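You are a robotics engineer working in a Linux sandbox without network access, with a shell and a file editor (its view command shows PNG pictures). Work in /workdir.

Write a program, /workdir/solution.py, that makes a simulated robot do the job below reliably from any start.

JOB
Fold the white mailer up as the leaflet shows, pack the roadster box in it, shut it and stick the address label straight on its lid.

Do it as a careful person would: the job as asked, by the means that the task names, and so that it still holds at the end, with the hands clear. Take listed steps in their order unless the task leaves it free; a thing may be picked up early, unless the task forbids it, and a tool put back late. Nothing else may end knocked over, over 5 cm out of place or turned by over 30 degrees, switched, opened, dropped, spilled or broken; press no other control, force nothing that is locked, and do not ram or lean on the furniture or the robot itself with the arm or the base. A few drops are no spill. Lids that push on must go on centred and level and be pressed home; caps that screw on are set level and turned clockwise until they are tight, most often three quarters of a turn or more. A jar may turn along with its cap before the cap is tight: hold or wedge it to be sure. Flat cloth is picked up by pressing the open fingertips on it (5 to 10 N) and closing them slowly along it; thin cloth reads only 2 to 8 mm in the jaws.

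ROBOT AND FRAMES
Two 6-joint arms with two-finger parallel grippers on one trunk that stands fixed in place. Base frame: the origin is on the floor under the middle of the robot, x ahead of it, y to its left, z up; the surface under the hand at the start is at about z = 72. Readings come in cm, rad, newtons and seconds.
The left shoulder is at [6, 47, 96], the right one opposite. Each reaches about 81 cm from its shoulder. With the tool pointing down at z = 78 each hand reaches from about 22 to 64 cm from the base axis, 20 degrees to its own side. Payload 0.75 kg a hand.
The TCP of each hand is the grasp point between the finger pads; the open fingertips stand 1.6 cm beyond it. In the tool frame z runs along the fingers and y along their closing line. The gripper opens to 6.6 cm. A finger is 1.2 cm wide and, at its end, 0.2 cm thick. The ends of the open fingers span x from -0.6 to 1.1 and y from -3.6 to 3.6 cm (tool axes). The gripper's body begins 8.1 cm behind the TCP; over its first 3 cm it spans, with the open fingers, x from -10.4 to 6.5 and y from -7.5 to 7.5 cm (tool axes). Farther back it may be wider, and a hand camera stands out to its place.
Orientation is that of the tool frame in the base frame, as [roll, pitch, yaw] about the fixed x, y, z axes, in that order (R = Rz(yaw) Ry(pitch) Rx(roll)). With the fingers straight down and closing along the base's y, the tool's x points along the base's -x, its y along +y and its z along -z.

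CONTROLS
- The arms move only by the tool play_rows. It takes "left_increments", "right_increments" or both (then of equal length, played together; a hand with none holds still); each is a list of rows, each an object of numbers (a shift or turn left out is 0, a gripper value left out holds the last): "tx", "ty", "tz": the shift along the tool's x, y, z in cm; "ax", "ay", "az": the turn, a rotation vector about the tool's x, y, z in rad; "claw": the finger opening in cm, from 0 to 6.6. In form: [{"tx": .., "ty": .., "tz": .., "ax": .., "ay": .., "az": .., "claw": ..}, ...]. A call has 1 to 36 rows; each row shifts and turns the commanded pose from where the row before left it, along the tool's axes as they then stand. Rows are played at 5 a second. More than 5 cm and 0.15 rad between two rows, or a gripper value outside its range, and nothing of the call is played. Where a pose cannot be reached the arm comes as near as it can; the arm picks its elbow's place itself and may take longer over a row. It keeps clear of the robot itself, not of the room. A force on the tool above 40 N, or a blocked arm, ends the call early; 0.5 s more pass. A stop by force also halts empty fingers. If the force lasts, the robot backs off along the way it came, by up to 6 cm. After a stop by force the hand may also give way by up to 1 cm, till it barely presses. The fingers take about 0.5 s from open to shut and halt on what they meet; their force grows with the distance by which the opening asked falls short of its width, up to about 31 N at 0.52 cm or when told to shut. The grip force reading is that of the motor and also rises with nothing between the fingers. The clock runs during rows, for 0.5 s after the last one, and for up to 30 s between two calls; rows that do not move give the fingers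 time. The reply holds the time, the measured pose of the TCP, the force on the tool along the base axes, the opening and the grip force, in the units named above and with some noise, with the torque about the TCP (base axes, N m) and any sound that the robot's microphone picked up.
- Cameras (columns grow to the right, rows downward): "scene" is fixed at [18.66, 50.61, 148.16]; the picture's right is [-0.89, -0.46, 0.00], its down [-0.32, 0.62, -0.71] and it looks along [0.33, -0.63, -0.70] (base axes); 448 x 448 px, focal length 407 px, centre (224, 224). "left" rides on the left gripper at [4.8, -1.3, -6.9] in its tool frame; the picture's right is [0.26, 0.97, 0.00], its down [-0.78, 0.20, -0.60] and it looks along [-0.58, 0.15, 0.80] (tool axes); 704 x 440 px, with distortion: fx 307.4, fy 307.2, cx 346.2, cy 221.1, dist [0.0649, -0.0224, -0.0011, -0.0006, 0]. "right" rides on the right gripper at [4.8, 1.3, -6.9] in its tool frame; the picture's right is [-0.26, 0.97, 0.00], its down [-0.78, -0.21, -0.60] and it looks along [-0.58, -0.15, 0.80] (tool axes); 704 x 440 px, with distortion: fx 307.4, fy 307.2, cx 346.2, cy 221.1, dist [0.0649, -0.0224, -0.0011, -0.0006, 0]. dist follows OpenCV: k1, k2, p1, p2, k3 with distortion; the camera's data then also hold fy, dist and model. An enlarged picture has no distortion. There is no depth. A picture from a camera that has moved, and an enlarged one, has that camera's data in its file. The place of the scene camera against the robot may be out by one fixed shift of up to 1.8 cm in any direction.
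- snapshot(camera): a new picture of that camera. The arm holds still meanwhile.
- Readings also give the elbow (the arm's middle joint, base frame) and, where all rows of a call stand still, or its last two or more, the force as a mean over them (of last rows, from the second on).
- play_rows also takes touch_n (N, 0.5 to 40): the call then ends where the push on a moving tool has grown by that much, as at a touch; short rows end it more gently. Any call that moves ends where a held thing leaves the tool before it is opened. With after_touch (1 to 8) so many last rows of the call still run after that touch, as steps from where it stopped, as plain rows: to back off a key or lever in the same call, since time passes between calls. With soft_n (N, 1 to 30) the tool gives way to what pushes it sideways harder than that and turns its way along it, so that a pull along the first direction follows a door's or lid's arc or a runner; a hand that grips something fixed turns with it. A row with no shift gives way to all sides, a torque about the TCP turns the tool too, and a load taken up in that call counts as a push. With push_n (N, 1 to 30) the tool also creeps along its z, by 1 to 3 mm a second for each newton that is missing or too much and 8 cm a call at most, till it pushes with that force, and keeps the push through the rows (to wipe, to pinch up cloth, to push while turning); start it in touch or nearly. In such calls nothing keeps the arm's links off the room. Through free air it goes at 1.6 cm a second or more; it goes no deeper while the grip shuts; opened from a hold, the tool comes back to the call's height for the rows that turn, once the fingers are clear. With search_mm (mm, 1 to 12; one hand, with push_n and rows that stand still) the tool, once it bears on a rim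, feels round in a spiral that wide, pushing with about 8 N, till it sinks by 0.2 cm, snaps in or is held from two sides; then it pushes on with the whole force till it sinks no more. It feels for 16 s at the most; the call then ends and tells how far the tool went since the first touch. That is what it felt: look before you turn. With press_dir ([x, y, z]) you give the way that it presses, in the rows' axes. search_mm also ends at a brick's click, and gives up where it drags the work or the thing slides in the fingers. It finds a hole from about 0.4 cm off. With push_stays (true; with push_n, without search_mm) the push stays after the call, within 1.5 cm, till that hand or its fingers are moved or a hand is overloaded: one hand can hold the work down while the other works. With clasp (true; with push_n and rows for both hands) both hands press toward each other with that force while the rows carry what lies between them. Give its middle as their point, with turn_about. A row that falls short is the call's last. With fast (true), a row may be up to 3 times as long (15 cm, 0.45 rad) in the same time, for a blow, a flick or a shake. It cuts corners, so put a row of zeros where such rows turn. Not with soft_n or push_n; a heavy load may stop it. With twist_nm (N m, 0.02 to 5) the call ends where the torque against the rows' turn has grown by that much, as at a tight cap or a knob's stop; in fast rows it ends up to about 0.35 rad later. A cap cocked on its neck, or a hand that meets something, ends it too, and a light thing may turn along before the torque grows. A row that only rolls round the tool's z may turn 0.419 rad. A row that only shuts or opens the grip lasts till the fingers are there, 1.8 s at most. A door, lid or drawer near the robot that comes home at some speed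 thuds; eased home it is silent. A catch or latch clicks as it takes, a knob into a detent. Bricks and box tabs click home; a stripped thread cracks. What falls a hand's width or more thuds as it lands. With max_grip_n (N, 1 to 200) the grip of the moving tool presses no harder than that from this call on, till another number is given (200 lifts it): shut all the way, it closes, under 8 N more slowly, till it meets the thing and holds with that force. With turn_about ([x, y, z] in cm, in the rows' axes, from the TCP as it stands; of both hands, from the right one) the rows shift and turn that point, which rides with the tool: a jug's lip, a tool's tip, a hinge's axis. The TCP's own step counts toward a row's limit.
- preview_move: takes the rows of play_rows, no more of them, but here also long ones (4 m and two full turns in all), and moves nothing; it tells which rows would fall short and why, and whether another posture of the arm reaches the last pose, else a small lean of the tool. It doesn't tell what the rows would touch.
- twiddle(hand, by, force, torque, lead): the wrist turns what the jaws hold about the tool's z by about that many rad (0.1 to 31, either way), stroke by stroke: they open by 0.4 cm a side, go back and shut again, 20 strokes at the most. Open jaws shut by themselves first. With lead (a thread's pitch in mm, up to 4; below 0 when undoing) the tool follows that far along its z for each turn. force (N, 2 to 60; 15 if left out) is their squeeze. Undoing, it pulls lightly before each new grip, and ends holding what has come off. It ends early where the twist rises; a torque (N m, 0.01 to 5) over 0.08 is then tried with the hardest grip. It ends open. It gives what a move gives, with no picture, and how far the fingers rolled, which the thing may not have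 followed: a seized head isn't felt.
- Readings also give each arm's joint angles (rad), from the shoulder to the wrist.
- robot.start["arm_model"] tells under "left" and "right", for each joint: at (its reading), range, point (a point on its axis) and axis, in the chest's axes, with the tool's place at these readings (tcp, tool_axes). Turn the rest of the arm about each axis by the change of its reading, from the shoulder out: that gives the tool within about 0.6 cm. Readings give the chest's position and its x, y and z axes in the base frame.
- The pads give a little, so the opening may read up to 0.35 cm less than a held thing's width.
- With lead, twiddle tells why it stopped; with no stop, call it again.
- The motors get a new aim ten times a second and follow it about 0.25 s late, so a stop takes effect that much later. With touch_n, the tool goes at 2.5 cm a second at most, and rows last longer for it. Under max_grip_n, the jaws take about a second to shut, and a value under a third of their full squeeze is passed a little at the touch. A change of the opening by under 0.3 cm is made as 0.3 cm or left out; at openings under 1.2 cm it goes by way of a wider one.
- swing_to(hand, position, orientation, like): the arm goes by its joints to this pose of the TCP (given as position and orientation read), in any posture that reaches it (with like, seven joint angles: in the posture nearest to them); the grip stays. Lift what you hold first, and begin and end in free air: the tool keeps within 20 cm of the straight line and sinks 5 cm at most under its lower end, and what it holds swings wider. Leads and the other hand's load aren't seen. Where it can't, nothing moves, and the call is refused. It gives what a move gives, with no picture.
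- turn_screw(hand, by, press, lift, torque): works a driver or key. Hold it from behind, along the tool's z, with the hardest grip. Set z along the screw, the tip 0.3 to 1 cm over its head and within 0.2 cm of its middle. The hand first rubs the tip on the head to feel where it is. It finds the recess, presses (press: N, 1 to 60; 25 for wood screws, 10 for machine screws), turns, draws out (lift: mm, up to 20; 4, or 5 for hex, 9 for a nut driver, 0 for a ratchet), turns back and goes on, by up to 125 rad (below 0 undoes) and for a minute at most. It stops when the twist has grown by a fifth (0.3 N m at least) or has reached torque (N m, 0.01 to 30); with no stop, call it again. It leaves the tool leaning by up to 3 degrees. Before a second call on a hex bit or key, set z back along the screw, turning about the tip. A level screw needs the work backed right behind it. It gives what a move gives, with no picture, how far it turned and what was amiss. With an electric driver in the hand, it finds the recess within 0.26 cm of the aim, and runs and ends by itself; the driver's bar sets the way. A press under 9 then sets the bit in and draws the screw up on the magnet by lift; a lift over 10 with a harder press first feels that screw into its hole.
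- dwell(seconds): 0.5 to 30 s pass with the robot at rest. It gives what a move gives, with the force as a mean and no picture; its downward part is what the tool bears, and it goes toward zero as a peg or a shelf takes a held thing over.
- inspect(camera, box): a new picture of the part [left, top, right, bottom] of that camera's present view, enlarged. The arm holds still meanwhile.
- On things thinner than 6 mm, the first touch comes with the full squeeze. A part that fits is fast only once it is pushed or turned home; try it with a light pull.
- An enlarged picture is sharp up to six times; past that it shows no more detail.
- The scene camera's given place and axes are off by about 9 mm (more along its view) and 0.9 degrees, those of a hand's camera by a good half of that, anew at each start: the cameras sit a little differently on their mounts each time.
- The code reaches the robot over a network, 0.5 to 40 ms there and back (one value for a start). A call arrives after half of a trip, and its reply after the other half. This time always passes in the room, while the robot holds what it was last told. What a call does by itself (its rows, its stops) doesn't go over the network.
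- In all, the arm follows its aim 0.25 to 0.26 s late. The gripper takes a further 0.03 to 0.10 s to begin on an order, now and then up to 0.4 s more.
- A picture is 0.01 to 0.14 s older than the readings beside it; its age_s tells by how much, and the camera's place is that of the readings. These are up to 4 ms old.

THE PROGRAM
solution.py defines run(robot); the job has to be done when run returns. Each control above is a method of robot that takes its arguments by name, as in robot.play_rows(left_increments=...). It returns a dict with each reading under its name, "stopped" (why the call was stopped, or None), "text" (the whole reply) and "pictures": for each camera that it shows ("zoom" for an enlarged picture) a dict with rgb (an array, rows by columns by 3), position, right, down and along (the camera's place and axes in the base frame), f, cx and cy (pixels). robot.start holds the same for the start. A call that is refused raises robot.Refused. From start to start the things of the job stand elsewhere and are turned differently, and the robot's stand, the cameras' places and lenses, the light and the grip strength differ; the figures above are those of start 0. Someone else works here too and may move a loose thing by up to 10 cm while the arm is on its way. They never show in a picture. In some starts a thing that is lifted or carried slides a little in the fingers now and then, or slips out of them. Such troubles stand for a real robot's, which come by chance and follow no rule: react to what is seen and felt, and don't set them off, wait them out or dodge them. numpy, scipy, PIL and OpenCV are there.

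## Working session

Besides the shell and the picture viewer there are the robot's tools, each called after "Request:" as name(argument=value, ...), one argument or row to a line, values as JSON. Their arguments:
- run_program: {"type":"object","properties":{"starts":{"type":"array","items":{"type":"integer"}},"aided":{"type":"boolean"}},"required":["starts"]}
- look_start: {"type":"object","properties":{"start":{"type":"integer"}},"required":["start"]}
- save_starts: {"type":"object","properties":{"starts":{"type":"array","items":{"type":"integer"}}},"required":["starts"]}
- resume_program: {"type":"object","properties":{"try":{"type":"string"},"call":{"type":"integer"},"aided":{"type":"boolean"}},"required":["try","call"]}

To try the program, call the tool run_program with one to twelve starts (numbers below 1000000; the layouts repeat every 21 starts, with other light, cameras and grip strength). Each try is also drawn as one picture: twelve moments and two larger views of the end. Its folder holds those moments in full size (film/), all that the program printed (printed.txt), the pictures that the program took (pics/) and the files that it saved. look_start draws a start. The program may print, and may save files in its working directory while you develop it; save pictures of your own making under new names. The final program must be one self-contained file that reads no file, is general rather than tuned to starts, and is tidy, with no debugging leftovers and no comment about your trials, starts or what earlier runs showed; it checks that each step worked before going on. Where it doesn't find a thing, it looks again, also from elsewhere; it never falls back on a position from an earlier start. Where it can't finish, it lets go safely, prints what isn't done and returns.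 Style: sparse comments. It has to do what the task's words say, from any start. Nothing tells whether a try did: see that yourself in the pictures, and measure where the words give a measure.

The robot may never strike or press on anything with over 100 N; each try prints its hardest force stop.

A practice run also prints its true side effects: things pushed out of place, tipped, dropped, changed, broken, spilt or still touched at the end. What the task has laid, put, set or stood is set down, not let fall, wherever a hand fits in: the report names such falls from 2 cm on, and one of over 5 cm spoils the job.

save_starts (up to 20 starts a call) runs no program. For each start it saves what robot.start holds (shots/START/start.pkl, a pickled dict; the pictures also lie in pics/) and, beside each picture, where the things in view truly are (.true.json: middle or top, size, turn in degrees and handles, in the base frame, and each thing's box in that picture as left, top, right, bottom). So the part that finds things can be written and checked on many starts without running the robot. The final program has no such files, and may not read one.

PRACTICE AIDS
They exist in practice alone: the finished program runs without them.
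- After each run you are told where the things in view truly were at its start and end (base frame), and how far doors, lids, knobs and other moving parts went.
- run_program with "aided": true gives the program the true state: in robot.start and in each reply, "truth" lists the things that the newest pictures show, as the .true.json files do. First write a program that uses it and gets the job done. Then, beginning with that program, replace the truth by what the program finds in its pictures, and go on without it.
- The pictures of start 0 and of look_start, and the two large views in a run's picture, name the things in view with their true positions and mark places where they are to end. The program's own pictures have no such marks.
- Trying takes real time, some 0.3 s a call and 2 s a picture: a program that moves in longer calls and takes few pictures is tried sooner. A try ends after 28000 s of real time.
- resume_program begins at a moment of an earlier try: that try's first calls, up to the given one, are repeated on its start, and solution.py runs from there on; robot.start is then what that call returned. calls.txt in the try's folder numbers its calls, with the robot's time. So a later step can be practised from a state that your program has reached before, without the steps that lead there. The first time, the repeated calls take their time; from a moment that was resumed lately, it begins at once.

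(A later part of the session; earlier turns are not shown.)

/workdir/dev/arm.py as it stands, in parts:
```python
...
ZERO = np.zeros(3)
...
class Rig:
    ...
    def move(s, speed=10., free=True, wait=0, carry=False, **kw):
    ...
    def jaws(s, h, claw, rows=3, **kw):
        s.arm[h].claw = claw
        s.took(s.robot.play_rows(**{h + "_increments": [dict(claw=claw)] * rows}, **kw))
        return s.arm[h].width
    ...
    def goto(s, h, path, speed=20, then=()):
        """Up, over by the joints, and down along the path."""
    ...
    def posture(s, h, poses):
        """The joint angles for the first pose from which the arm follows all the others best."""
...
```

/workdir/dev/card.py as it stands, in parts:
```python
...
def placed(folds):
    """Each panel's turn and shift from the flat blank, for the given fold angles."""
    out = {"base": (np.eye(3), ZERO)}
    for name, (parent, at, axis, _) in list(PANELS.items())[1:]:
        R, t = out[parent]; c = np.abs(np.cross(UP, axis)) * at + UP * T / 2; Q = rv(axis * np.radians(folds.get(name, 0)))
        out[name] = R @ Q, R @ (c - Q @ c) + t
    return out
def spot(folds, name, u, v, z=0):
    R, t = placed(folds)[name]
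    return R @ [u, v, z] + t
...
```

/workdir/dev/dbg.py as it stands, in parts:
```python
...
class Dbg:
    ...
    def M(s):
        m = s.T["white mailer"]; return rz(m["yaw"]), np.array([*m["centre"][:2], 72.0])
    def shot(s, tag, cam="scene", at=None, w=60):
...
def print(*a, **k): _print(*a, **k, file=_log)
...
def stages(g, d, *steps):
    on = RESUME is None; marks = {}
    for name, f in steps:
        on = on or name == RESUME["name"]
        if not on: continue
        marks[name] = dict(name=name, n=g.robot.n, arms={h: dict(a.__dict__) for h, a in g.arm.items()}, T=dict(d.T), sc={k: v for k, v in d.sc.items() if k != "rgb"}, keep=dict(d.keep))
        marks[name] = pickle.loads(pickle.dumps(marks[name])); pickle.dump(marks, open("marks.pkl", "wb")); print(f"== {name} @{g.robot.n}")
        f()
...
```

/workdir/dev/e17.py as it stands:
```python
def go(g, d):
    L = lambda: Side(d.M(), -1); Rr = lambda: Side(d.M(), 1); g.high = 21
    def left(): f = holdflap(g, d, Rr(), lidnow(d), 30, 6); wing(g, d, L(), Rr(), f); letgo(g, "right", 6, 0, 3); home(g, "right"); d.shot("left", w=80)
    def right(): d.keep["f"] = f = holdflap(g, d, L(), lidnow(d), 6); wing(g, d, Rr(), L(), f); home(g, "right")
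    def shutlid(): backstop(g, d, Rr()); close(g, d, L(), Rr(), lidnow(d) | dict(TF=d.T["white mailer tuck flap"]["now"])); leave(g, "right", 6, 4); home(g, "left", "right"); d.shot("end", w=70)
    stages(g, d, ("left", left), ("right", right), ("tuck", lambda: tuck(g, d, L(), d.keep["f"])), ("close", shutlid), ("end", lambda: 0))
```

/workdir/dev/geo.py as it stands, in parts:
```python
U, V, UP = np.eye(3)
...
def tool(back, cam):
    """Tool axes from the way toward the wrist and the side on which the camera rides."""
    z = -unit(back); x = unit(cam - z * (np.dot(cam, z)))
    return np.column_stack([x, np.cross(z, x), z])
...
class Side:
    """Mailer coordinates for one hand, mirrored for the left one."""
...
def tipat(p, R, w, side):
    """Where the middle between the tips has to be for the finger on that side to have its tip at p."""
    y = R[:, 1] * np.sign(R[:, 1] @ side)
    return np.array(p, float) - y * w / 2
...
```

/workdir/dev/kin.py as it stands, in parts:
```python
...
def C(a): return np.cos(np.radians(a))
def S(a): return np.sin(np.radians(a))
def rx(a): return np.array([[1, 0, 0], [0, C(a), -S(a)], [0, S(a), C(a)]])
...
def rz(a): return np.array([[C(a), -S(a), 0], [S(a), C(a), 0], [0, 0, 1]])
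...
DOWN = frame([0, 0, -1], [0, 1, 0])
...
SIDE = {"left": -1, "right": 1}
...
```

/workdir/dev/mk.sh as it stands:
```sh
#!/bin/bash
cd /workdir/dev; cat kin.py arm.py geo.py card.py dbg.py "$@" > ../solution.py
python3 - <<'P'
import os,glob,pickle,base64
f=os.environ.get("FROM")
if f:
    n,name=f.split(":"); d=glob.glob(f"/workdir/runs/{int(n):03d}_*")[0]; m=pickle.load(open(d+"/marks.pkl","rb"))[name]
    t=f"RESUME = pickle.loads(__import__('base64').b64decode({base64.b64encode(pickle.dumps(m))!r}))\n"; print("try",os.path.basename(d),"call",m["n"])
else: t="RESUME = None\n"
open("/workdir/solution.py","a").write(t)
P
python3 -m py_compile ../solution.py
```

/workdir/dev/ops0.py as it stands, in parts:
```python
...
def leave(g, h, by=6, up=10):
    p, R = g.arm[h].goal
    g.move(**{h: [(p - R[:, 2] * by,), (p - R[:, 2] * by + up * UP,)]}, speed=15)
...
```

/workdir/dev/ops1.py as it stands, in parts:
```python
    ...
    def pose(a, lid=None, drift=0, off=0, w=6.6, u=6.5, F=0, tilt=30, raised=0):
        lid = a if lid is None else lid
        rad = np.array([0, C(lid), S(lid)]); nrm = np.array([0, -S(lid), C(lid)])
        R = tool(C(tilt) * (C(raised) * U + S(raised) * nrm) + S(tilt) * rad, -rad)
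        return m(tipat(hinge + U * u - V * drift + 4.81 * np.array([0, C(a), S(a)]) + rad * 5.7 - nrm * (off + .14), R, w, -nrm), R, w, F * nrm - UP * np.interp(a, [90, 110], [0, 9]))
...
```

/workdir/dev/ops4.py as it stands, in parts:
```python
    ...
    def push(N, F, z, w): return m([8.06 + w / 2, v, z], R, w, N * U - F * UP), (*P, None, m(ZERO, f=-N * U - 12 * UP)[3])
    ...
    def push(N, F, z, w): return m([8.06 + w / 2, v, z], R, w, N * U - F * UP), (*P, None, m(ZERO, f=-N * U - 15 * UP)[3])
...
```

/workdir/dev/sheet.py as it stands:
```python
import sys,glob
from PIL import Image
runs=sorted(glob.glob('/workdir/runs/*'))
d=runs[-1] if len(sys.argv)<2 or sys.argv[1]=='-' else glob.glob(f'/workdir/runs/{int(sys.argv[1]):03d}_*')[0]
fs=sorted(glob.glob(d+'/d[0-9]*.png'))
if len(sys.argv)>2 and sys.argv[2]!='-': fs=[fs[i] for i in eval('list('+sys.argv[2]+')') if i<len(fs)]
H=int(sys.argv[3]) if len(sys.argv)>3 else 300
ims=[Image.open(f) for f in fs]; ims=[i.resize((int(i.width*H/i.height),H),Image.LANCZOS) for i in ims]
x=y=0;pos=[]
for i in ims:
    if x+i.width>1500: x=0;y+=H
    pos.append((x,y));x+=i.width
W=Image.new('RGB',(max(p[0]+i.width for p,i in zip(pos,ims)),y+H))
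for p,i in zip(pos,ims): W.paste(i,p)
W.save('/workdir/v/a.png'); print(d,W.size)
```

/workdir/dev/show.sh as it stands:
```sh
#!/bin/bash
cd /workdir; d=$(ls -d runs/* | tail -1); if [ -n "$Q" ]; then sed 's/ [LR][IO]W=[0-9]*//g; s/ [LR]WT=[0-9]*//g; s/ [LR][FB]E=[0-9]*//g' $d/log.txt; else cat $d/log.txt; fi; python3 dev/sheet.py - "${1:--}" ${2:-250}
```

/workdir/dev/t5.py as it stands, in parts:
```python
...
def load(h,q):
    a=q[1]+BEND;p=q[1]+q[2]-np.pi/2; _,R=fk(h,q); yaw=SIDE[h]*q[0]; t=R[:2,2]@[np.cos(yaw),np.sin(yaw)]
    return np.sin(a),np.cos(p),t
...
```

```bash
cd /workdir/dev; cat >> ops5.py <<'E'
def close(g, d, m, o, folds):
    h = m.h; P = g.arm[o.h].goal; arm = g.arm[h]
    def at(lid, tf, F=0, G=0, wide=0, back=0):
        by = np.interp(lid, [20, 70], [10, 28]); R = tool([0, -S(by), C(by)], U); y = np.array([0, C(by), S(by)]); f = folds | dict(LID=lid, TF=tf)
        Q, t = placed(f)["LID"]; tip = spot(f, "TF", -.5, 22.45, 0)
        w = min(5, (Q.T @ (tip - t))[2] / -(Q[:, 2] @ y)) + wide; push = -F * Q[:, 1] + G * Q[:, 2]
        stop = max(0, push[1] + .3 * push[2]) * np.array([-.35, 1, 0])
        return m(tip + y * w / 2 - R[:, 2] * back, R, w, push + stop * U), (*P, None, m(ZERO, f=-stop)[3])
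    def play(path, **kw): a, b = zip(*path); g.move(**{h: a, o.h: b}, speed=5, free=False, **kw); d.at(h); d.shot("close", w=70)
    l, a = folds["LID"], folds["TF"]
    path = [at(l, a, 0, 0, 1.5), at(l + 6, 75, 3, 0, 1.2), at(12, 92, 6, 1, .6), at(25, 102, 6, 3)]
    g.goto(h, [at(l, a - 12, 0, 0, 1.5, 2)[0]], then=[x[0] for x in path + [at(77, 112)]])
    play(path); F, G, last = 6, 3, 25
    for lid, tf in ((40, 110), (52, 113), (62, 114), (70, 114), (78, 110)):
        miss = placed(folds | dict(LID=last))["LID"][0].T @ (m.m * (m.R.T @ (arm.pose()[0] - arm.goal[0])))
        F, G, last = np.clip(F + 3.5 * miss[1], 2, 12), np.clip(G - 3.5 * miss[2], 0, 10), lid; print(miss, F, G)
        play([at(lid, tf, F, G)])
    play([at(78, 100, 0, G, .8)]); play([at(78, 100, 0, 0, 1.2, 4)])
    R = tool([0, -S(12), C(12)], U); p = np.array([-.5, -3.9, 5.1])
    g.move(**{h: [m(p + [0, .4, 7], R)]}, speed=8); g.jaws(h, 0, 1)
    for z, F in ((2.5, 3), (1, 5), (0, 8), (0, 16), (0, 24)): g.move(**{h: [m(p + [0, z * .1, z], R, 0, -F * UP)]}, speed=4, free=False, wait=2); d.at(h); d.shot(f"press {F}", w=70)
    leave(g, h, 4, 3); d.shot("left", w=70)
E
cd ..; FROM=91:close dev/mk.sh ops0.py ops1.py ops2.py ops3.py ops4.py ops5.py e17.py
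```

```text
try 091_start8 call 352
```

Request:
resume_program(
  try="091_start8",
  call=352,
  aided=true,
)

```text
start 8: the program ran to its end; ended at 568 s after 46 calls; force stops 0; side effects: none; picture: runs/092_start8/film.png
truly, at the start (base frame, cm): white mailer middle [37.9, -1.5, 72.1], turned -85.0 degrees; roadster box middle [53.6, 31.9, 73.7], turned 41.0 degrees; white mailer inside top [38.3, -1.5, 72.3], turned -85.0 degrees; address label middle [52.9, -34.6, 79.5], turned -79.0 degrees; white mailer left outer wall middle [36.9, 9.7, 72.1], turned to -0.0 degrees (shut 90.0, open 0.0); white mailer left wall top middle [36.6, 12.4, 72.1], turned to 0.0 degrees (shut 90.0, open 0.0); white mailer left front ear middle [29.4, 8.5, 72.1], turned to -0.0 degrees (shut 90.0, open 0.0); white mailer left inner wall middle [36.4, 15.1, 72.1], turned to 0.0 degrees (shut 90.0, open 0.0); white mailer left back ear middle [44.4, 9.9, 72.1], turned to 0.0 degrees (shut 90.0, open 0.0); white mailer right front ear middle [31.3, -12.9, 72.1], turned to -0.0 degrees (shut 90.0, open 0.0); white mailer front wall middle [30.3, -2.2, 72.1], turned to 0.0 degrees (shut 90.0, open 0.0); white mailer right outer wall middle [38.9, -12.7, 72.1], turned to -0.0 degrees (shut 90.0, open 0.0); white mailer right wall top middle [39.1, -15.4, 72.1], turned to 0.0 degrees (shut 90.0, open 0.0); white mailer right inner wall middle [39.4, -18.1, 72.1], turned to 0.0 degrees (shut 90.0, open 0.0); white mailer back wall middle [45.5, -0.8, 72.1], turned to -0.0 degrees (shut 90.0, open 0.0); white mailer left lid wing middle [52.2, 9.2, 72.1], turned to 0.0 degrees (shut 90.0, open 0.0)
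truly, at the end (base frame, cm): white mailer middle [35.0, 0.6, 72.1], turned -100.0 degrees; roadster box middle [34.3, 0.7, 74.0], turned -100.0 degrees; address label middle [52.9, -34.6, 79.5], turned -79.0 degrees; white mailer left wall top middle [36.6, 8.9, 77.0], turned to 88.9 degrees (shut 90.0, open 0.0); white mailer right wall top middle [33.5, -7.8, 76.9], turned to 90.7 degrees (shut 90.0, open 0.0); white mailer left front ear middle [33.6, 9.5, 74.5], turned to 89.4 degrees (shut 90.0, open 0.0); white mailer left lid wing middle [36.3, 8.2, 76.3], turned to 88.1 degrees (shut 90.0, open 0.0); white mailer left outer wall middle [36.6, 9.3, 74.6], turned to 89.4 degrees (shut 90.0, open 0.0); white mailer right lid wing middle [33.5, -6.9, 76.3], turned to 94.6 degrees (shut 90.0, open 0.0); white mailer right outer wall middle [33.4, -8.2, 74.6], turned to 89.4 degrees (shut 90.0, open 0.0); label feeder middle [57.1, -33.7, 75.7], turned -79.0 degrees; white mailer tuck flap middle [30.3, 1.4, 76.9], turned to 97.1 degrees (shut 90.0, open 0.0); white mailer lid middle [35.3, 0.5, 78.0], turned to 78.8 degrees (shut 90.0, open 0.0); white mailer front wall middle [29.8, 1.5, 74.5], turned to 89.0 degrees (shut 90.0, open 0.0); white mailer back wall middle [40.2, -0.4, 74.6], turned to 89.6 degrees (shut 90.0, open 0.0)
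truly, parts that move: white mailer left outer wall turns from 90 (shut) to 0 (open) degrees: -0 at the start, -0 to 89.4 on the way, 89.4 at the end; white mailer left wall top turns from 90 (shut) to 0 (open) degrees: 0 at the start, 0 to 89 on the way, 88.9 at the end; white mailer left front ear turns from 90 (shut) to 0 (open) degrees: -0 at the start, -0 to 89.4 on the way, 89.4 at the end; white mailer left inner wall turns from 90 (shut) to 0 (open) degrees: 0 at the start, 0 to 90.3 on the way, 90.3 at the end; white mailer left back ear turns from 90 (shut) to 0 (open) degrees: 0 at the start, 0 to 0 on the way, 0 at the end; white mailer right front ear turns from 90 (shut) to 0 (open) degrees: -0 at the start, -0 to -0 on the way, -0 at the end; white mailer front wall turns from 90 (shut) to 0 (open) degrees: 0 at the start, 0 to 89.6 on the way, 89 at the end; white mailer right outer wall turns from 90 (shut) to 0 (open) degrees: -0 at the start, -0 to 89.4 on the way, 89.4 at the end
```

```bash
cd /workdir; Q=1 dev/show.sh - 200
```

```text
== close @352
stand 18.0 gap 12.2 body z 1.9 feeder 8.4 q4..6 [ 1.1  1.1 -2.2] [ 1.1  1.1 -2.2]
     l tip [ 0.57 -0.08 13.48] err [ 0.07 -0.35  0.32] F [5.  2.3 5.9] w 2.38
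[0] close: BW=90 FW=90 LLW=88 LID=29 RLW=95 TF=84 M=[34.9, 0.4, 72.1] -95.0 t0
[-0.07  0.44  0.18] 7.537470704314351 2.3747580793421816
     l tip [ 0.41 -1.67 11.62] err [ 0.05 -0.23  0.4 ] F [ 4.1 -1.2  5.4] w 2.42
[1] close: BW=90 FW=90 LLW=88 LID=42 RLW=95 TF=96 M=[34.9, 0.4, 72.1] -95.0 t0
[-0.05  0.46 -0.08] 9.137590353989221 2.6449903838644326
     l tip [ 0.4  -2.38 10.04] err [ 0.01 -0.03  0.5 ] F [ 2.1 -3.9  5.2] w 2.76
[2] close: BW=90 FW=90 LLW=88 LID=53 RLW=95 TF=105 M=[34.9, 0.3, 72.1] -95.0 t0
[-0.01  0.33 -0.37] 10.295616855167582 3.9429529589049537
     l tip [ 0.23 -3.06  7.56] err [-0.07 -0.21 -0.52] F [-0.2 -5.9  5.5] w 2.8
[3] close: BW=91 FW=90 LLW=88 LID=68 RLW=95 TF=113 M=[34.9, 0.3, 72.1] -96.0 t0
[ 0.08 -0.06  0.56] 10.097496283461025 1.999804873782708
     l tip [ 0.38 -2.82  6.78] err [ 0.02  0.22 -0.1 ] F [ 0.5 -5.   4.3] w 3.15
[4] close: BW=91 FW=90 LLW=88 LID=71 RLW=95 TF=122 M=[34.8, 0.3, 72.1] -97.0 t0
[-0.03 -0.24  0.02] 9.259160580319316 1.946747279704191
     l tip [ 0.39 -2.47  5.95] err [-0.01  0.46  0.3 ] F [-3.4 -7.2  6.2] w 3.43
[5] close: BW=91 FW=90 LLW=88 LID=72 RLW=95 TF=126 M=[34.7, 0.4, 72.1] -98.0 t0
     l tip [ 0.46 -2.81  5.94] err [-0.08 -0.02  0.07] F [ 4.5  3.3 -0.7] w 4.51
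[6] close: BW=92 FW=90 LLW=88 LID=70 RLW=95 TF=111 M=[34.5, 0.5, 72.1] -98.0 t0
     l tip [ 0.83 -4.26  9.6 ] err [0.07 0.01 0.1 ] F [ 5.7  3.4 -3. ] w 4.79
[7] close: BW=92 FW=90 LLW=88 LID=50 RLW=95 TF=69 M=[34.5, 0.4, 72.1] -98.0 t0
     l tip [ 1.01 -4.23  7.36] err [ 0.44 -0.9  -0.24] F [ 1.  -4.5  5. ] w 0.0
[8] press 3: BW=90 FW=90 LLW=88 LID=66 RLW=95 TF=98 M=[35.1, 0.1, 72.1] -98.0 t0
     l tip [ 0.77 -5.2   5.63] err [ 0.4  -1.09 -0.47] F [ 0.5 -5.4  6. ] w 0.0
[9] press 5: BW=89 FW=89 LLW=88 LID=75 RLW=95 TF=99 M=[35.1, 0.1, 72.1] -99.0 t0
     l tip [ 0.8  -5.3   4.81] err [ 0.34 -1.1  -0.29] F [-1.3 -6.4 15.9] w 0.0
[10] press 8: BW=89 FW=90 LLW=88 LID=80 RLW=95 TF=97 M=[35.2, 0.2, 72.1] -99.0 t0
     l tip [ 0.91 -5.39  4.8 ] err [ 0.33 -1.11 -0.3 ] F [ 3.2 -1.8 21. ] w 0.0
[11] press 16: BW=89 FW=89 LLW=88 LID=80 RLW=95 TF=97 M=[35.2, 0.2, 72.1] -99.0 t0
     l tip [ 0.9  -5.41  4.8 ] err [ 0.33 -1.12 -0.3 ] F [ 6.6  0.5 25.1] w 0.0
[12] press 24: BW=89 FW=89 LLW=88 LID=80 RLW=95 TF=97 M=[35.2, 0.2, 72.1] -99.0 t0
[13] left: BW=90 FW=89 LLW=88 LID=79 RLW=95 TF=97 M=[35.1, 0.6, 72.1] -100.0 t0
[14] end: BW=90 FW=89 LLW=88 LID=79 RLW=95 TF=97 M=[35.0, 0.6, 72.1] -100.0 t0
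== end @398
/workdir/runs/092_start8 (1400, 600)
```

View /workdir/v/a.png

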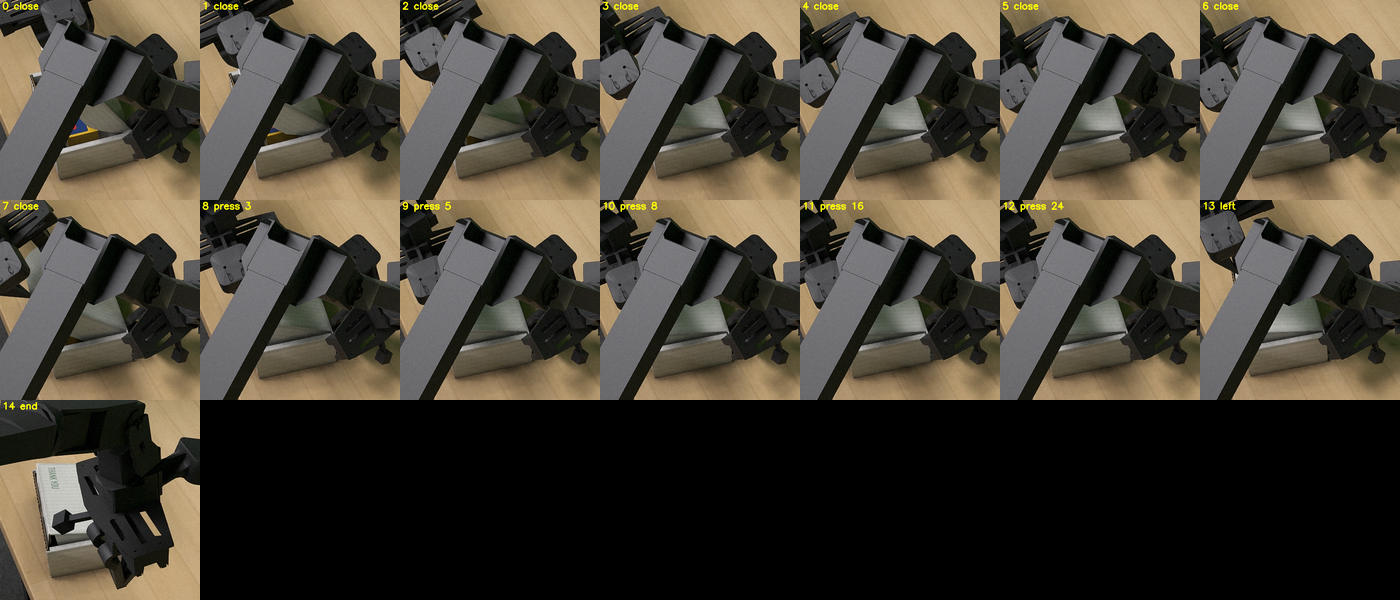

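View /workdir/runs/092_start8/film.png

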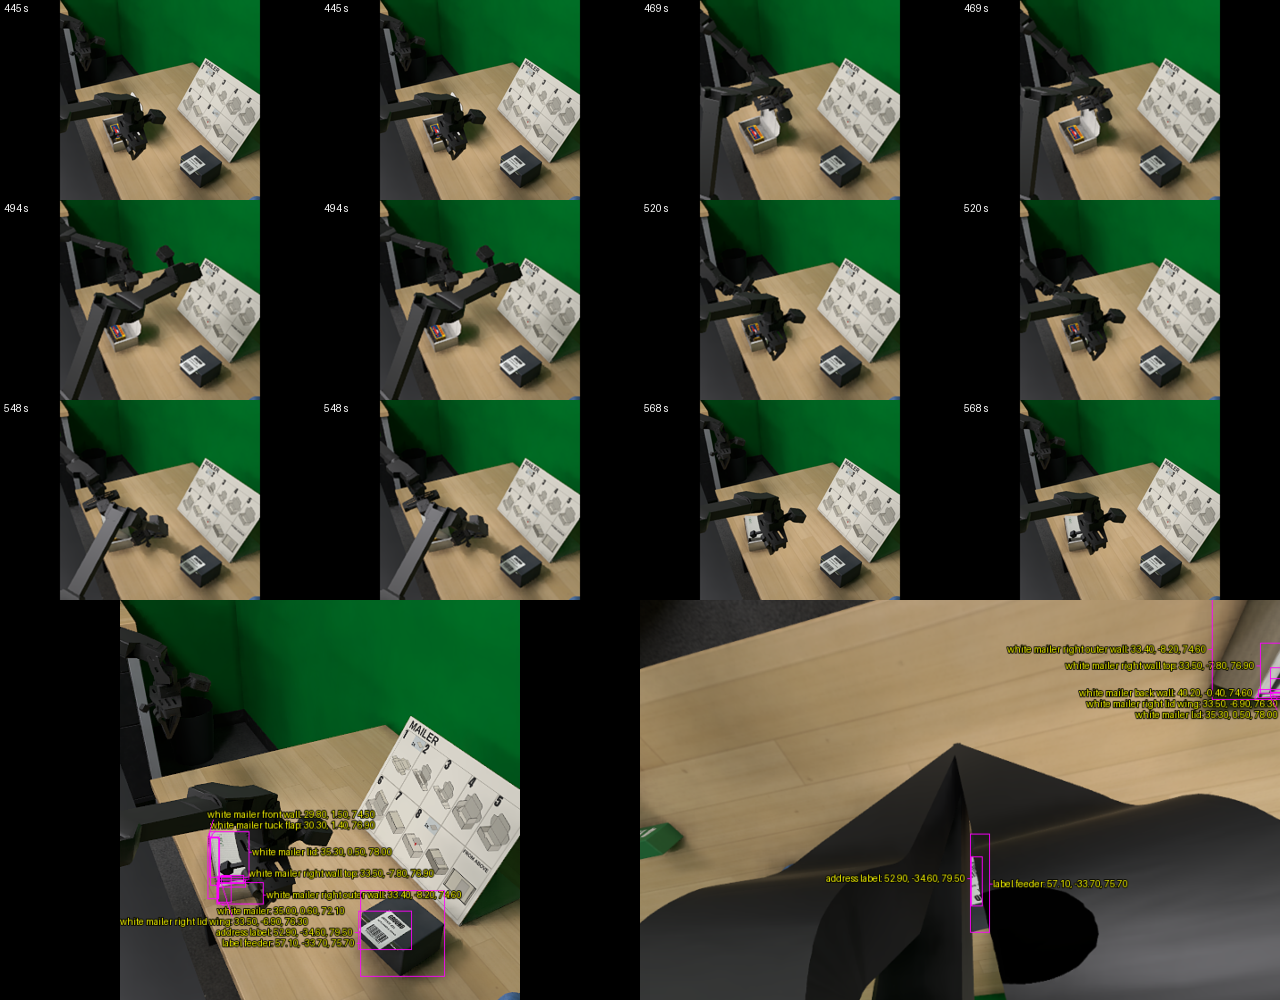

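```bash
cd /workdir/dev; cat >> ops5.py <<'E'
def close(g, d, m, o, folds):
    h = m.h; P = g.arm[o.h].goal; arm = g.arm[h]; lidax = lambda lid: placed(folds | dict(LID=lid))["LID"]
    def at(lid, tf, F=0, G=0, wide=0, back=0):
        by = np.interp(lid, [20, 60], [10, 22]); R = tool([0, -S(by), C(by)], U); y = np.array([0, C(by), S(by)])
        Q, t = lidax(lid); tip = spot(folds | dict(LID=lid, TF=tf), "TF", .5, 22.4, 0)
        w = min(5, (Q.T @ (tip - t))[2] / -(Q[:, 2] @ y)) + wide; push = -F * Q[:, 1] + G * Q[:, 2]
        stop = max(0, push[1] + .3 * push[2]) * np.array([-.35, 1, 0])
        return m(tip + y * w / 2 - R[:, 2] * back, R, w, push + stop * U), (*P, None, m(ZERO, f=-stop)[3])
    def play(path, speed=5, **kw): a, b = zip(*path); g.move(**{h: a, o.h: b}, speed=speed, free=False, **kw); d.at(h); d.shot("close", cam=h)
    l, a = folds["LID"], folds["TF"]
    path = [at(l, a, 0, 0, 1.5), at(l + 6, 75, 4, 0, 1.2), at(12, 92, 8, 1, .6), at(25, 104, 8.5, 3), at(40, 112, 8.5, 3), at(52, 115, 8.5, 3)]
    g.goto(h, [at(l, a - 12, 0, 0, 1.5, 2)[0]], then=[x[0] for x in path + [at(77, 112)]])
    play(path); local = lambda p: m.m * (m.R.T @ (p - m.t))
    F = np.clip(8 + 2 * (local(arm.pose()[0]) - local(arm.goal[0])) @ lidax(52)[0][:, 1], 5, 11); print(F)
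    play([at(64, 114, F, 3)]); play([at(76, 110, F - 1, 5, -.4)])
    p, R = arm.pose(); y = R[:, 1] * np.sign(R[:, 1] @ m.R[:, 1]); rear = local(p + y * arm.width / 2) - [0, 5.26, 4.95]
    now = np.degrees(np.arctan2(-rear[1], rear[2])); print(rear, now)
    def on(lid, by, w, G):
        R = tool([0, -S(by), C(by)], U)
        return m(tipat(rx(lid - now) @ rear + [0, 5.26, 4.95], R, w, V), R, w, G * lidax(lid)[0][:, 2]), P
    play([on(now, 12, arm.claw + .6, 5), on(now + 1, 6, 5.5, 6)], 2); play([on(84, 6, 5.5, 9)], 3); play([on(90, 6, 5.5, 14)], 3, wait=2); play([on(90, 6, 5.5, 22)], 3, wait=2)
    leave(g, h, 4, 3); d.shot("left", cam=h)
def home(g, *hands):
    for h in hands: g.goto(h, [(np.array([24, -38 * SIDE[h], 93.]), DOWN)])
E
cd ..; FROM=91:close dev/mk.sh ops0.py ops1.py ops2.py ops3.py ops4.py ops5.py e17.py
```

```text
try 091_start8 call 352
```

Request:
resume_program(
  try="091_start8",
  call=352,
  aided=true,
)

```text
start 8: the program ran to its end; ended at 560 s after 33 calls; force stops 0; side effects: none; picture: runs/093_start8/film.png
truly, at the start (base frame, cm): white mailer middle [37.9, -1.5, 72.1], turned -85.0 degrees; roadster box middle [53.6, 31.9, 73.7], turned 41.0 degrees; white mailer inside top [38.3, -1.5, 72.3], turned -85.0 degrees; address label middle [52.9, -34.6, 79.5], turned -79.0 degrees; white mailer left outer wall middle [36.9, 9.7, 72.1], turned to -0.0 degrees (shut 90.0, open 0.0); white mailer left wall top middle [36.6, 12.4, 72.1], turned to 0.0 degrees (shut 90.0, open 0.0); white mailer left front ear middle [29.4, 8.5, 72.1], turned to -0.0 degrees (shut 90.0, open 0.0); white mailer left inner wall middle [36.4, 15.1, 72.1], turned to 0.0 degrees (shut 90.0, open 0.0); white mailer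 left back ear middle [44.4, 9.9, 72.1], turned to 0.0 degrees (shut 90.0, open 0.0); white mailer right front ear middle [31.3, -12.9, 72.1], turned to -0.0 degrees (shut 90.0, open 0.0); white mailer front wall middle [30.3, -2.2, 72.1], turned to 0.0 degrees (shut 90.0, open 0.0); white mailer right outer wall middle [38.9, -12.7, 72.1], turned to -0.0 degrees (shut 90.0, open 0.0); white mailer right wall top middle [39.1, -15.4, 72.1], turned to 0.0 degrees (shut 90.0, open 0.0); white mailer right inner wall middle [39.4, -18.1, 72.1], turned to 0.0 degrees (shut 90.0, open 0.0); white mailer back wall middle [45.5, -0.8, 72.1], turned to -0.0 degrees (shut 90.0, open 0.0); white mailer left lid wing middle [52.2, 9.2, 72.1], turned to 0.0 degrees (shut 90.0, open 0.0)
truly, at the end (base frame, cm): white mailer inside top [34.5, 0.9, 72.3], turned -96.0 degrees; address label middle [52.9, -34.6, 79.5], turned -79.0 degrees; white mailer right wall top middle [33.2, -7.6, 76.9], turned to 90.7 degrees (shut 90.0, open 0.0); white mailer right outer wall middle [33.1, -7.9, 74.6], turned to 89.4 degrees (shut 90.0, open 0.0); white mailer right front ear middle [30.2, -7.2, 74.4], turned to 89.4 degrees (shut 90.0, open 0.0); white mailer right inner wall middle [33.2, -7.2, 74.6], turned to 88.4 degrees (shut 90.0, open 0.0); white mailer right lid wing middle [33.3, -6.6, 75.0], turned to 94.6 degrees (shut 90.0, open 0.0); label feeder middle [57.1, -33.7, 75.7], turned -79.0 degrees; white mailer front wall middle [28.9, 1.5, 74.5], turned to 89.3 degrees (shut 90.0, open 0.0); white mailer tuck flap middle [29.2, 1.4, 74.4], turned to 88.0 degrees (shut 90.0, open 0.0); white mailer lid middle [34.2, 0.9, 76.7], turned to 91.4 degrees (shut 90.0, open 0.0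); red price sign middle [34.0, -75.0, 73.7], turned -90.0 degrees
truly, parts that move: white mailer left outer wall turns from 90 (shut) to 0 (open) degrees: -0 at the start, -0 to 89.4 on the way, 89.4 at the end; white mailer left wall top turns from 90 (shut) to 0 (open) degrees: 0 at the start, 0 to 88.9 on the way, 88.9 at the end; white mailer left front ear turns from 90 (shut) to 0 (open) degrees: -0 at the start, -0 to -0 on the way, -0 at the end; white mailer left inner wall turns from 90 (shut) to 0 (open) degrees: 0 at the start, 0 to 90.3 on the way, 90.3 at the end; white mailer left back ear turns from 90 (shut) to 0 (open) degrees: 0 at the start, 0 to 0 on the way, 0 at the end; white mailer right front ear turns from 90 (shut) to 0 (open) degrees: -0 at the start, -0 to 89.4 on the way, 89.4 at the end; white mailer front wall turns from 90 (shut) to 0 (open) degrees: 0 at the start, 0 to 89.5 on the way, 89.3 at the end; white mailer right outer wall turns from 90 (shut) to 0 (open) degrees: -0 at the start, -0 to 89.4 on the way, 89.4 at the end
```

```bash
cd /workdir; Q=1 dev/show.sh - 230
```

```text
== close @352
stand 18.0 gap 12.2 body z 1.9 feeder 8.4 q4..6 [ 1.1  1.1 -2.2] [ 1.1  1.1 -2.2]
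     l tip [-0.54 -2.17 10.02] err [-0.04 -0.01  0.5 ] F [ 0.9 -3.6  5.3] w 2.69
[0] close: BW=90 FW=90 LLW=88 LID=52 TF=105 M=[34.9, 0.4, 72.1] -95.0 t0
8.621001505357619
     l tip [-0.67 -2.91  7.45] err [-0.07 -0.06 -0.31] F [ 0.4 -5.5  5.1] w 3.08
[1] close: BW=90 FW=90 LLW=88 LID=68 TF=112 M=[34.9, 0.3, 72.1] -95.0 t0
     l tip [-0.78 -3.06  5.52] err [-0.09  0.01 -0.32] F [-0.7 -4.9  5.5] w 3.46
[2] close: BW=91 FW=90 LLW=88 LID=79 TF=108 M=[34.9, 0.3, 72.1] -95.0 t0
[ 0.58 -6.57  1.22] 79.44901904289418
     l tip [-0.83 -4.27  5.44] err [-0.1  -0.05 -0.33] F [-4.8 -2.8  2.2] w 5.49
[3] close: BW=91 FW=90 LLW=88 LID=83 TF=96 M=[34.6, 0.4, 72.1] -96.0 t0
     l tip [-0.81 -4.14  4.72] err [-0.23 -0.17 -0.64] F [1.4 2.8 5.6] w 5.49
[4] close: BW=91 FW=89 LLW=88 LID=89 RLW=95 TF=90 M=[34.5, 0.5, 72.1] -96.0 t0
     l tip [-0.78 -4.07  4.41] err [-0.29 -0.17 -0.25] F [-1.7 -0.2 19.1] w 5.46
[5] close: BW=91 FW=89 LLW=89 LID=92 RLW=95 TF=88 M=[34.5, 0.5, 72.1] -96.0 t0
     l tip [-0.79 -4.1   4.4 ] err [-0.3  -0.2  -0.26] F [-1.8 -0.7 18.6] w 5.53
[6] close: BW=91 FW=89 LLW=89 LID=92 RLW=95 TF=88 M=[34.5, 0.5, 72.1] -96.0 t0
[7] left: BW=91 FW=89 LLW=89 LID=91 RLW=95 TF=88 M=[34.1, 0.9, 72.1] -96.0 t0
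[8] end: FW=89 LID=91 RLW=95 TF=88 M=[34.1, 0.9, 72.1] -96.0 t0
== end @385
/workdir/runs/093_start8 (1472, 690)
```

View /workdir/v/a.png

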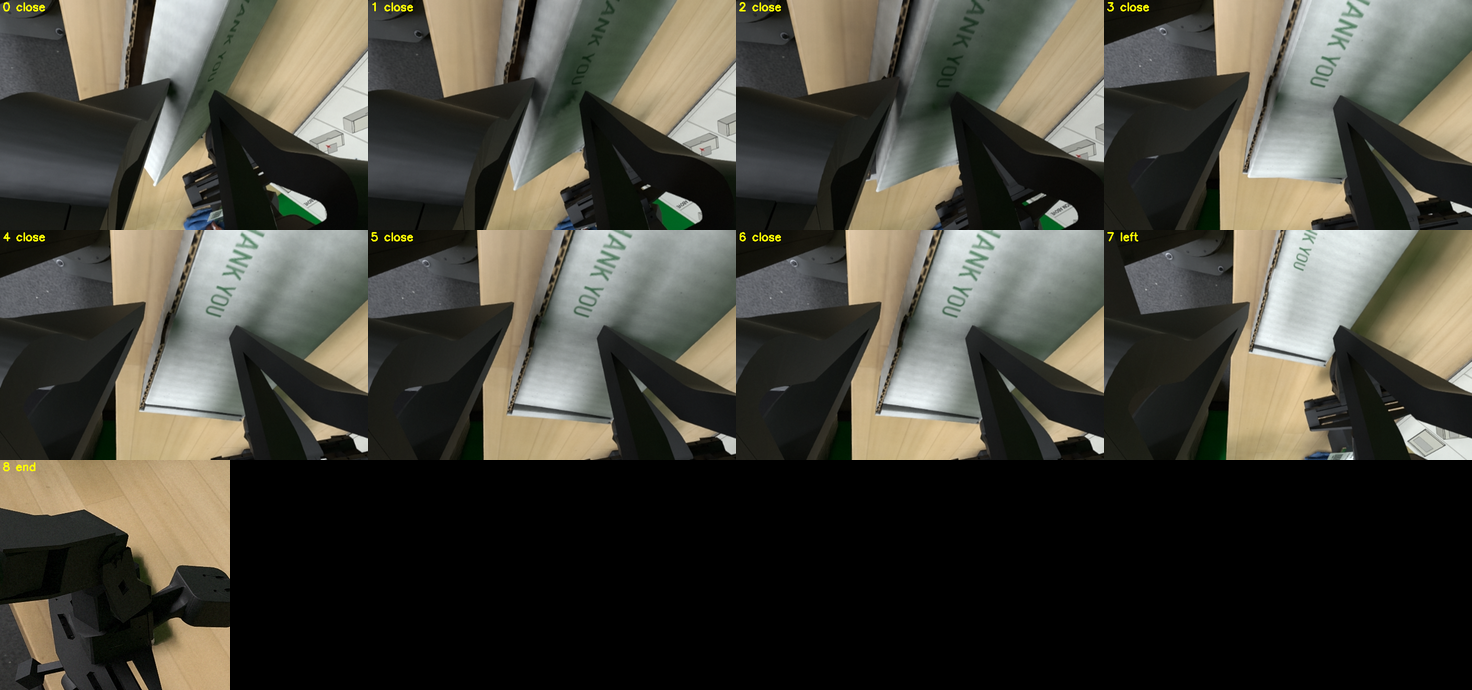

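View /workdir/runs/002_start8/feeder.png

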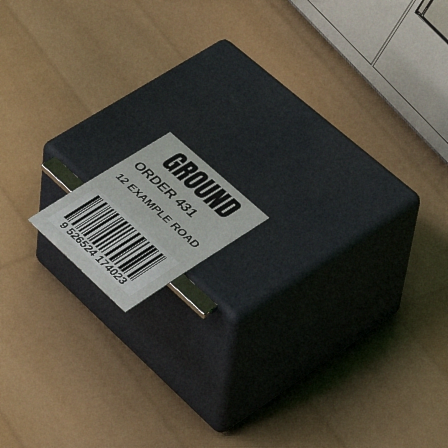

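```bash
cd /workdir; python3 - <<'E'
import json,glob
for s in range(20):
    T={}
    for f in glob.glob(f'shots/{s}/pics/*.true.json'):
        for t in json.load(open(f))['things']: T[t['name']]=t
    g=lambda n: (f"({T[n]['centre'][0]:.0f},{T[n]['centre'][1]:.0f},{T[n].get('yaw',0):.0f})" if n in T else '-')
    print(s,'M',g('white mailer'),'box',g('roadster box'),'label',g('address label'),'feed',g('label feeder'),'leaf',g('mailer leaflet'),'|',' '.join(f"{n}{g(n)}" for n in T if not n.startswith('white') and n not in('roadster box','address label','label feeder','mailer leaflet')))
    if s==8: print(T['address label'],T['label feeder'],T['mailer leaflet'],T['roadster box'])
E
```

```text
0 M (38,-5,-73) box (53,22,136) label (51,-34,-127) feed - leaf - | 
1 M (33,-14,-121) box (53,20,170) label (55,-40,-72) feed - leaf - | 
2 M (27,-7,-90) box (45,11,-39) label (41,-35,-98) feed (46,-35,-98) leaf - | 
3 M (37,-6,-107) box (53,20,-110) label (51,-36,-67) feed - leaf - | 
4 M (37,-18,-36) box (49,22,88) label (41,-39,-119) feed (45,-41,-119) leaf - | 
5 M (32,-2,-83) box (57,15,-73) label (49,-33,-107) feed (53,-34,-107) leaf - | 
6 M (32,-4,-51) box (53,19,128) label (41,-41,-95) feed (45,-41,-95) leaf - | 
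7 M (35,-5,-106) box (43,21,-155) label (40,-35,-83) feed (44,-34,-83) leaf - | 
8 M (38,-2,-85) box (54,32,41) label (53,-35,-79) feed - leaf - | Traceback (most recent call last):
  File "<stdin>", line 8, in <module>
KeyError: 'label feeder'
```

```bash
cd /workdir; python3 - <<'E'
import json,glob
seen=set()
for s in range(20):
    T={}
    for f in glob.glob(f'shots/{s}/pics/*.true.json'):
        for t in json.load(open(f))['things']: T[t['name']]=t
    g=lambda n: (f"({T[n]['centre'][0]:.0f},{T[n]['centre'][1]:.0f},{T[n].get('yaw',0):.0f})" if n in T else '-')
    if s>8: print(s,'M',g('white mailer'),'box',g('roadster box'),'label',g('address label'),'feed',g('label feeder'),'leaf',g('mailer leaflet'),'|',' '.join(f"{n}{g(n)}" for n in T if not n.startswith('white') and n not in('roadster box','address label','label feeder','mailer leaflet')))
    for n in T:
        if n not in seen and not n.startswith('white'): seen.add(n); print(T[n])
E
python3 - <<'E'
from PIL import Image
W=Image.new('RGB',(1500,1200))
import glob
for s in range(20):
    f=glob.glob(f'/workdir/shots/{s}/pics/*scene.png')[0]
    W.paste(Image.open(f).resize((300,300),Image.LANCZOS),(s%5*300,s//5*300))
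W.save('/workdir/v/a.png')
E
```

```text
{'name': 'roadster box', 'centre': [53.3, 22.5, 73.7], 'size': [10.0, 4.4, 3.4], 'yaw': 136.0, 'tilt': 0, 'foot_top_z': [72.0, 75.4], 'box': [304, 168, 381, 231]}
{'name': 'address label', 'centre': [51.1, -34.1, 79.5], 'size': [6.0, 8.0, 0.0], 'yaw': -127.0, 'tilt': 0, 'foot_top_z': [79.4, 79.6]}
{'name': 'label feeder', 'centre': [45.7, -35.4, 75.7], 'size': [12.0, 11.8, 7.5], 'yaw': -98.0, 'tilt': 0, 'foot_top_z': [72.0, 79.5], 'box': [-17, 30, 26, 154]}
9 M (33,-8,-98) box (52,10,-60) label (45,-40,-57) feed (48,-37,-57) leaf - | 
10 M (42,-16,-102) box (49,16,-46) label (54,-44,-69) feed - leaf - | 
11 M (27,-10,-89) box (53,8,157) label (46,-38,-91) feed (50,-38,-91) leaf (75,-20,-84) | 
{'name': 'mailer leaflet', 'centre': [75.1, -20.4, 85.3], 'size': [42.0, 19.3, 26.5], 'yaw': -84.0, 'tilt': 0, 'foot_top_z': [72.0, 98.5]}
12 M (32,-14,-61) box (47,11,-115) label (43,-48,-92) feed (48,-48,-92) leaf - | 
13 M (31,-16,-109) box (45,10,-139) label (44,-47,-79) feed (48,-46,-79) leaf - | 
14 M (37,-9,-65) box (55,24,81) label (59,-35,-58) feed - leaf - | red price sign(29,-75,-90) green size sign(37,-75,-90) blue t-shirt(56,-62,0)
{'name': 'red price sign', 'centre': [29.0, -75.0, 73.7], 'size': [5.4, 2.6, 3.4], 'yaw': -90.0, 'tilt': 0, 'foot_top_z': [72.0, 75.4]}
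{'name': 'green size sign', 'centre': [37.0, -75.0, 73.7], 'size': [5.4, 2.6, 3.4], 'yaw': -90.0, 'tilt': 0, 'foot_top_z': [72.0, 75.4]}
{'name': 'blue t-shirt', 'centre': [56.3, -62.1, 75.2], 'corners': [[46.2, -57.0, 72.4], [61.0, -73.8, 72.8], [66.2, -66.5, 72.2], [49.2, -52.1, 72.3]], 'top_z': 83.1, 'own_corners': [[48.4, -62.5, 72.1], [55.6, -61.7, 72.1], [61.2, -71.9, 72.1], [50.8, -54.4, 72.1]], 'lies_open': 0.21, 'neck': [64.7, -64.3, 72.5]}
15 M (42,-11,-124) box (56,18,58) label (56,-44,-83) feed (60,-44,-83) leaf - | 
16 M (31,-12,-121) box (48,22,-100) label (55,-41,-107) feed (59,-42,-107) leaf - | 
17 M (37,-10,-119) box (51,19,-19) label (47,-38,-56) feed (50,-36,-56) leaf - | 
18 M (33,-3,-75) box (57,20,-138) label (53,-31,-125) feed (56,-34,-125) leaf - | 
19 M (28,-6,-103) box (50,19,73) label (43,-34,-84) feed (48,-33,-84) leaf - | blue t-shirt(51,-62,0)
```

View /workdir/v/a.png

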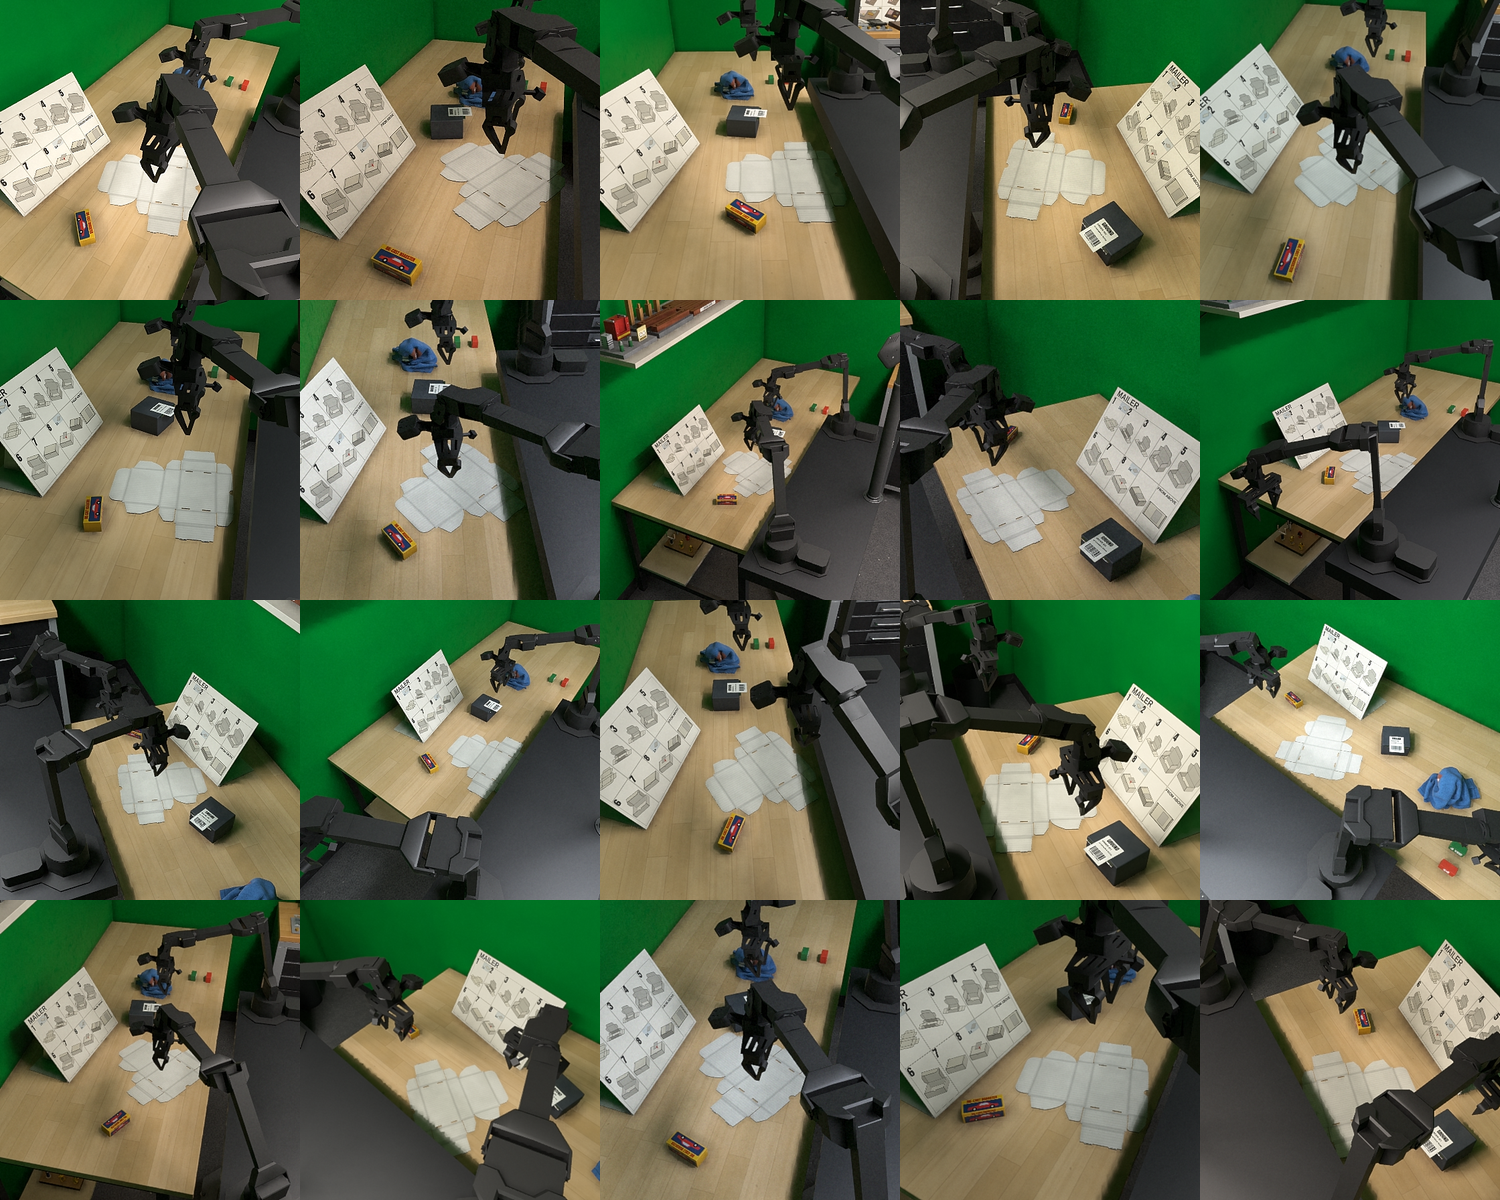

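```bash
cd /workdir/dev; cat > ops6.py <<'E'
def peel(g, d):
    h = "right"; arm = g.arm[h]; b = d.T["address label"]; m = Side((rz(b["yaw"]), np.array(b["centre"])), 1); p = np.array([0, -3., 0])
    best = []
    for cam in (U, -U):
        R = tool([0, -C(25), S(25)], cam); path = [m(p - 5 * R[:, 2], R, 2.5), m(p, R)]; q = g.posture(h, path); print(cam, q); best.append((abs(q[5]), path, R))
    _, path, R = min(best, key=lambda x: x[0]); d.keep["cam"] = R[:, 0]
    g.goto(h, path[:1]); d.shot("before", cam=h); g.move(**{h: path[1:]}, speed=5); d.at(h); d.shot("around", cam=h)
    g.move(**{h: [m(p, R, 0)]}, speed=2, free=False, wait=3); d.at(h); d.shot("pinched", cam=h); d.shot("pinched", at=m.t, w=45)
    for x in ([0, .1, 1], [0, .5, 2.5], [0, 1, 5], [0, 0, 9]):
        g.move(**{h: [m(p + x, R)]}, speed=4, free=False); d.at(h); d.shot("lift", cam=h); d.shot("lift", at=m.t + 3 * UP, w=45); print(d.T["address label"])
E
cat > e18.py <<'E'
def go(g, d):
    L = lambda: Side(d.M(), -1); Rr = lambda: Side(d.M(), 1); g.high = 10
    stages(g, d, ("end", lambda: peel(g, d)), ("stick", lambda: 0))
E
cd ..; FROM=93:end dev/mk.sh ops0.py ops1.py ops2.py ops3.py ops4.py ops5.py ops6.py e18.py
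```

```text
try 093_start8 call 385
```

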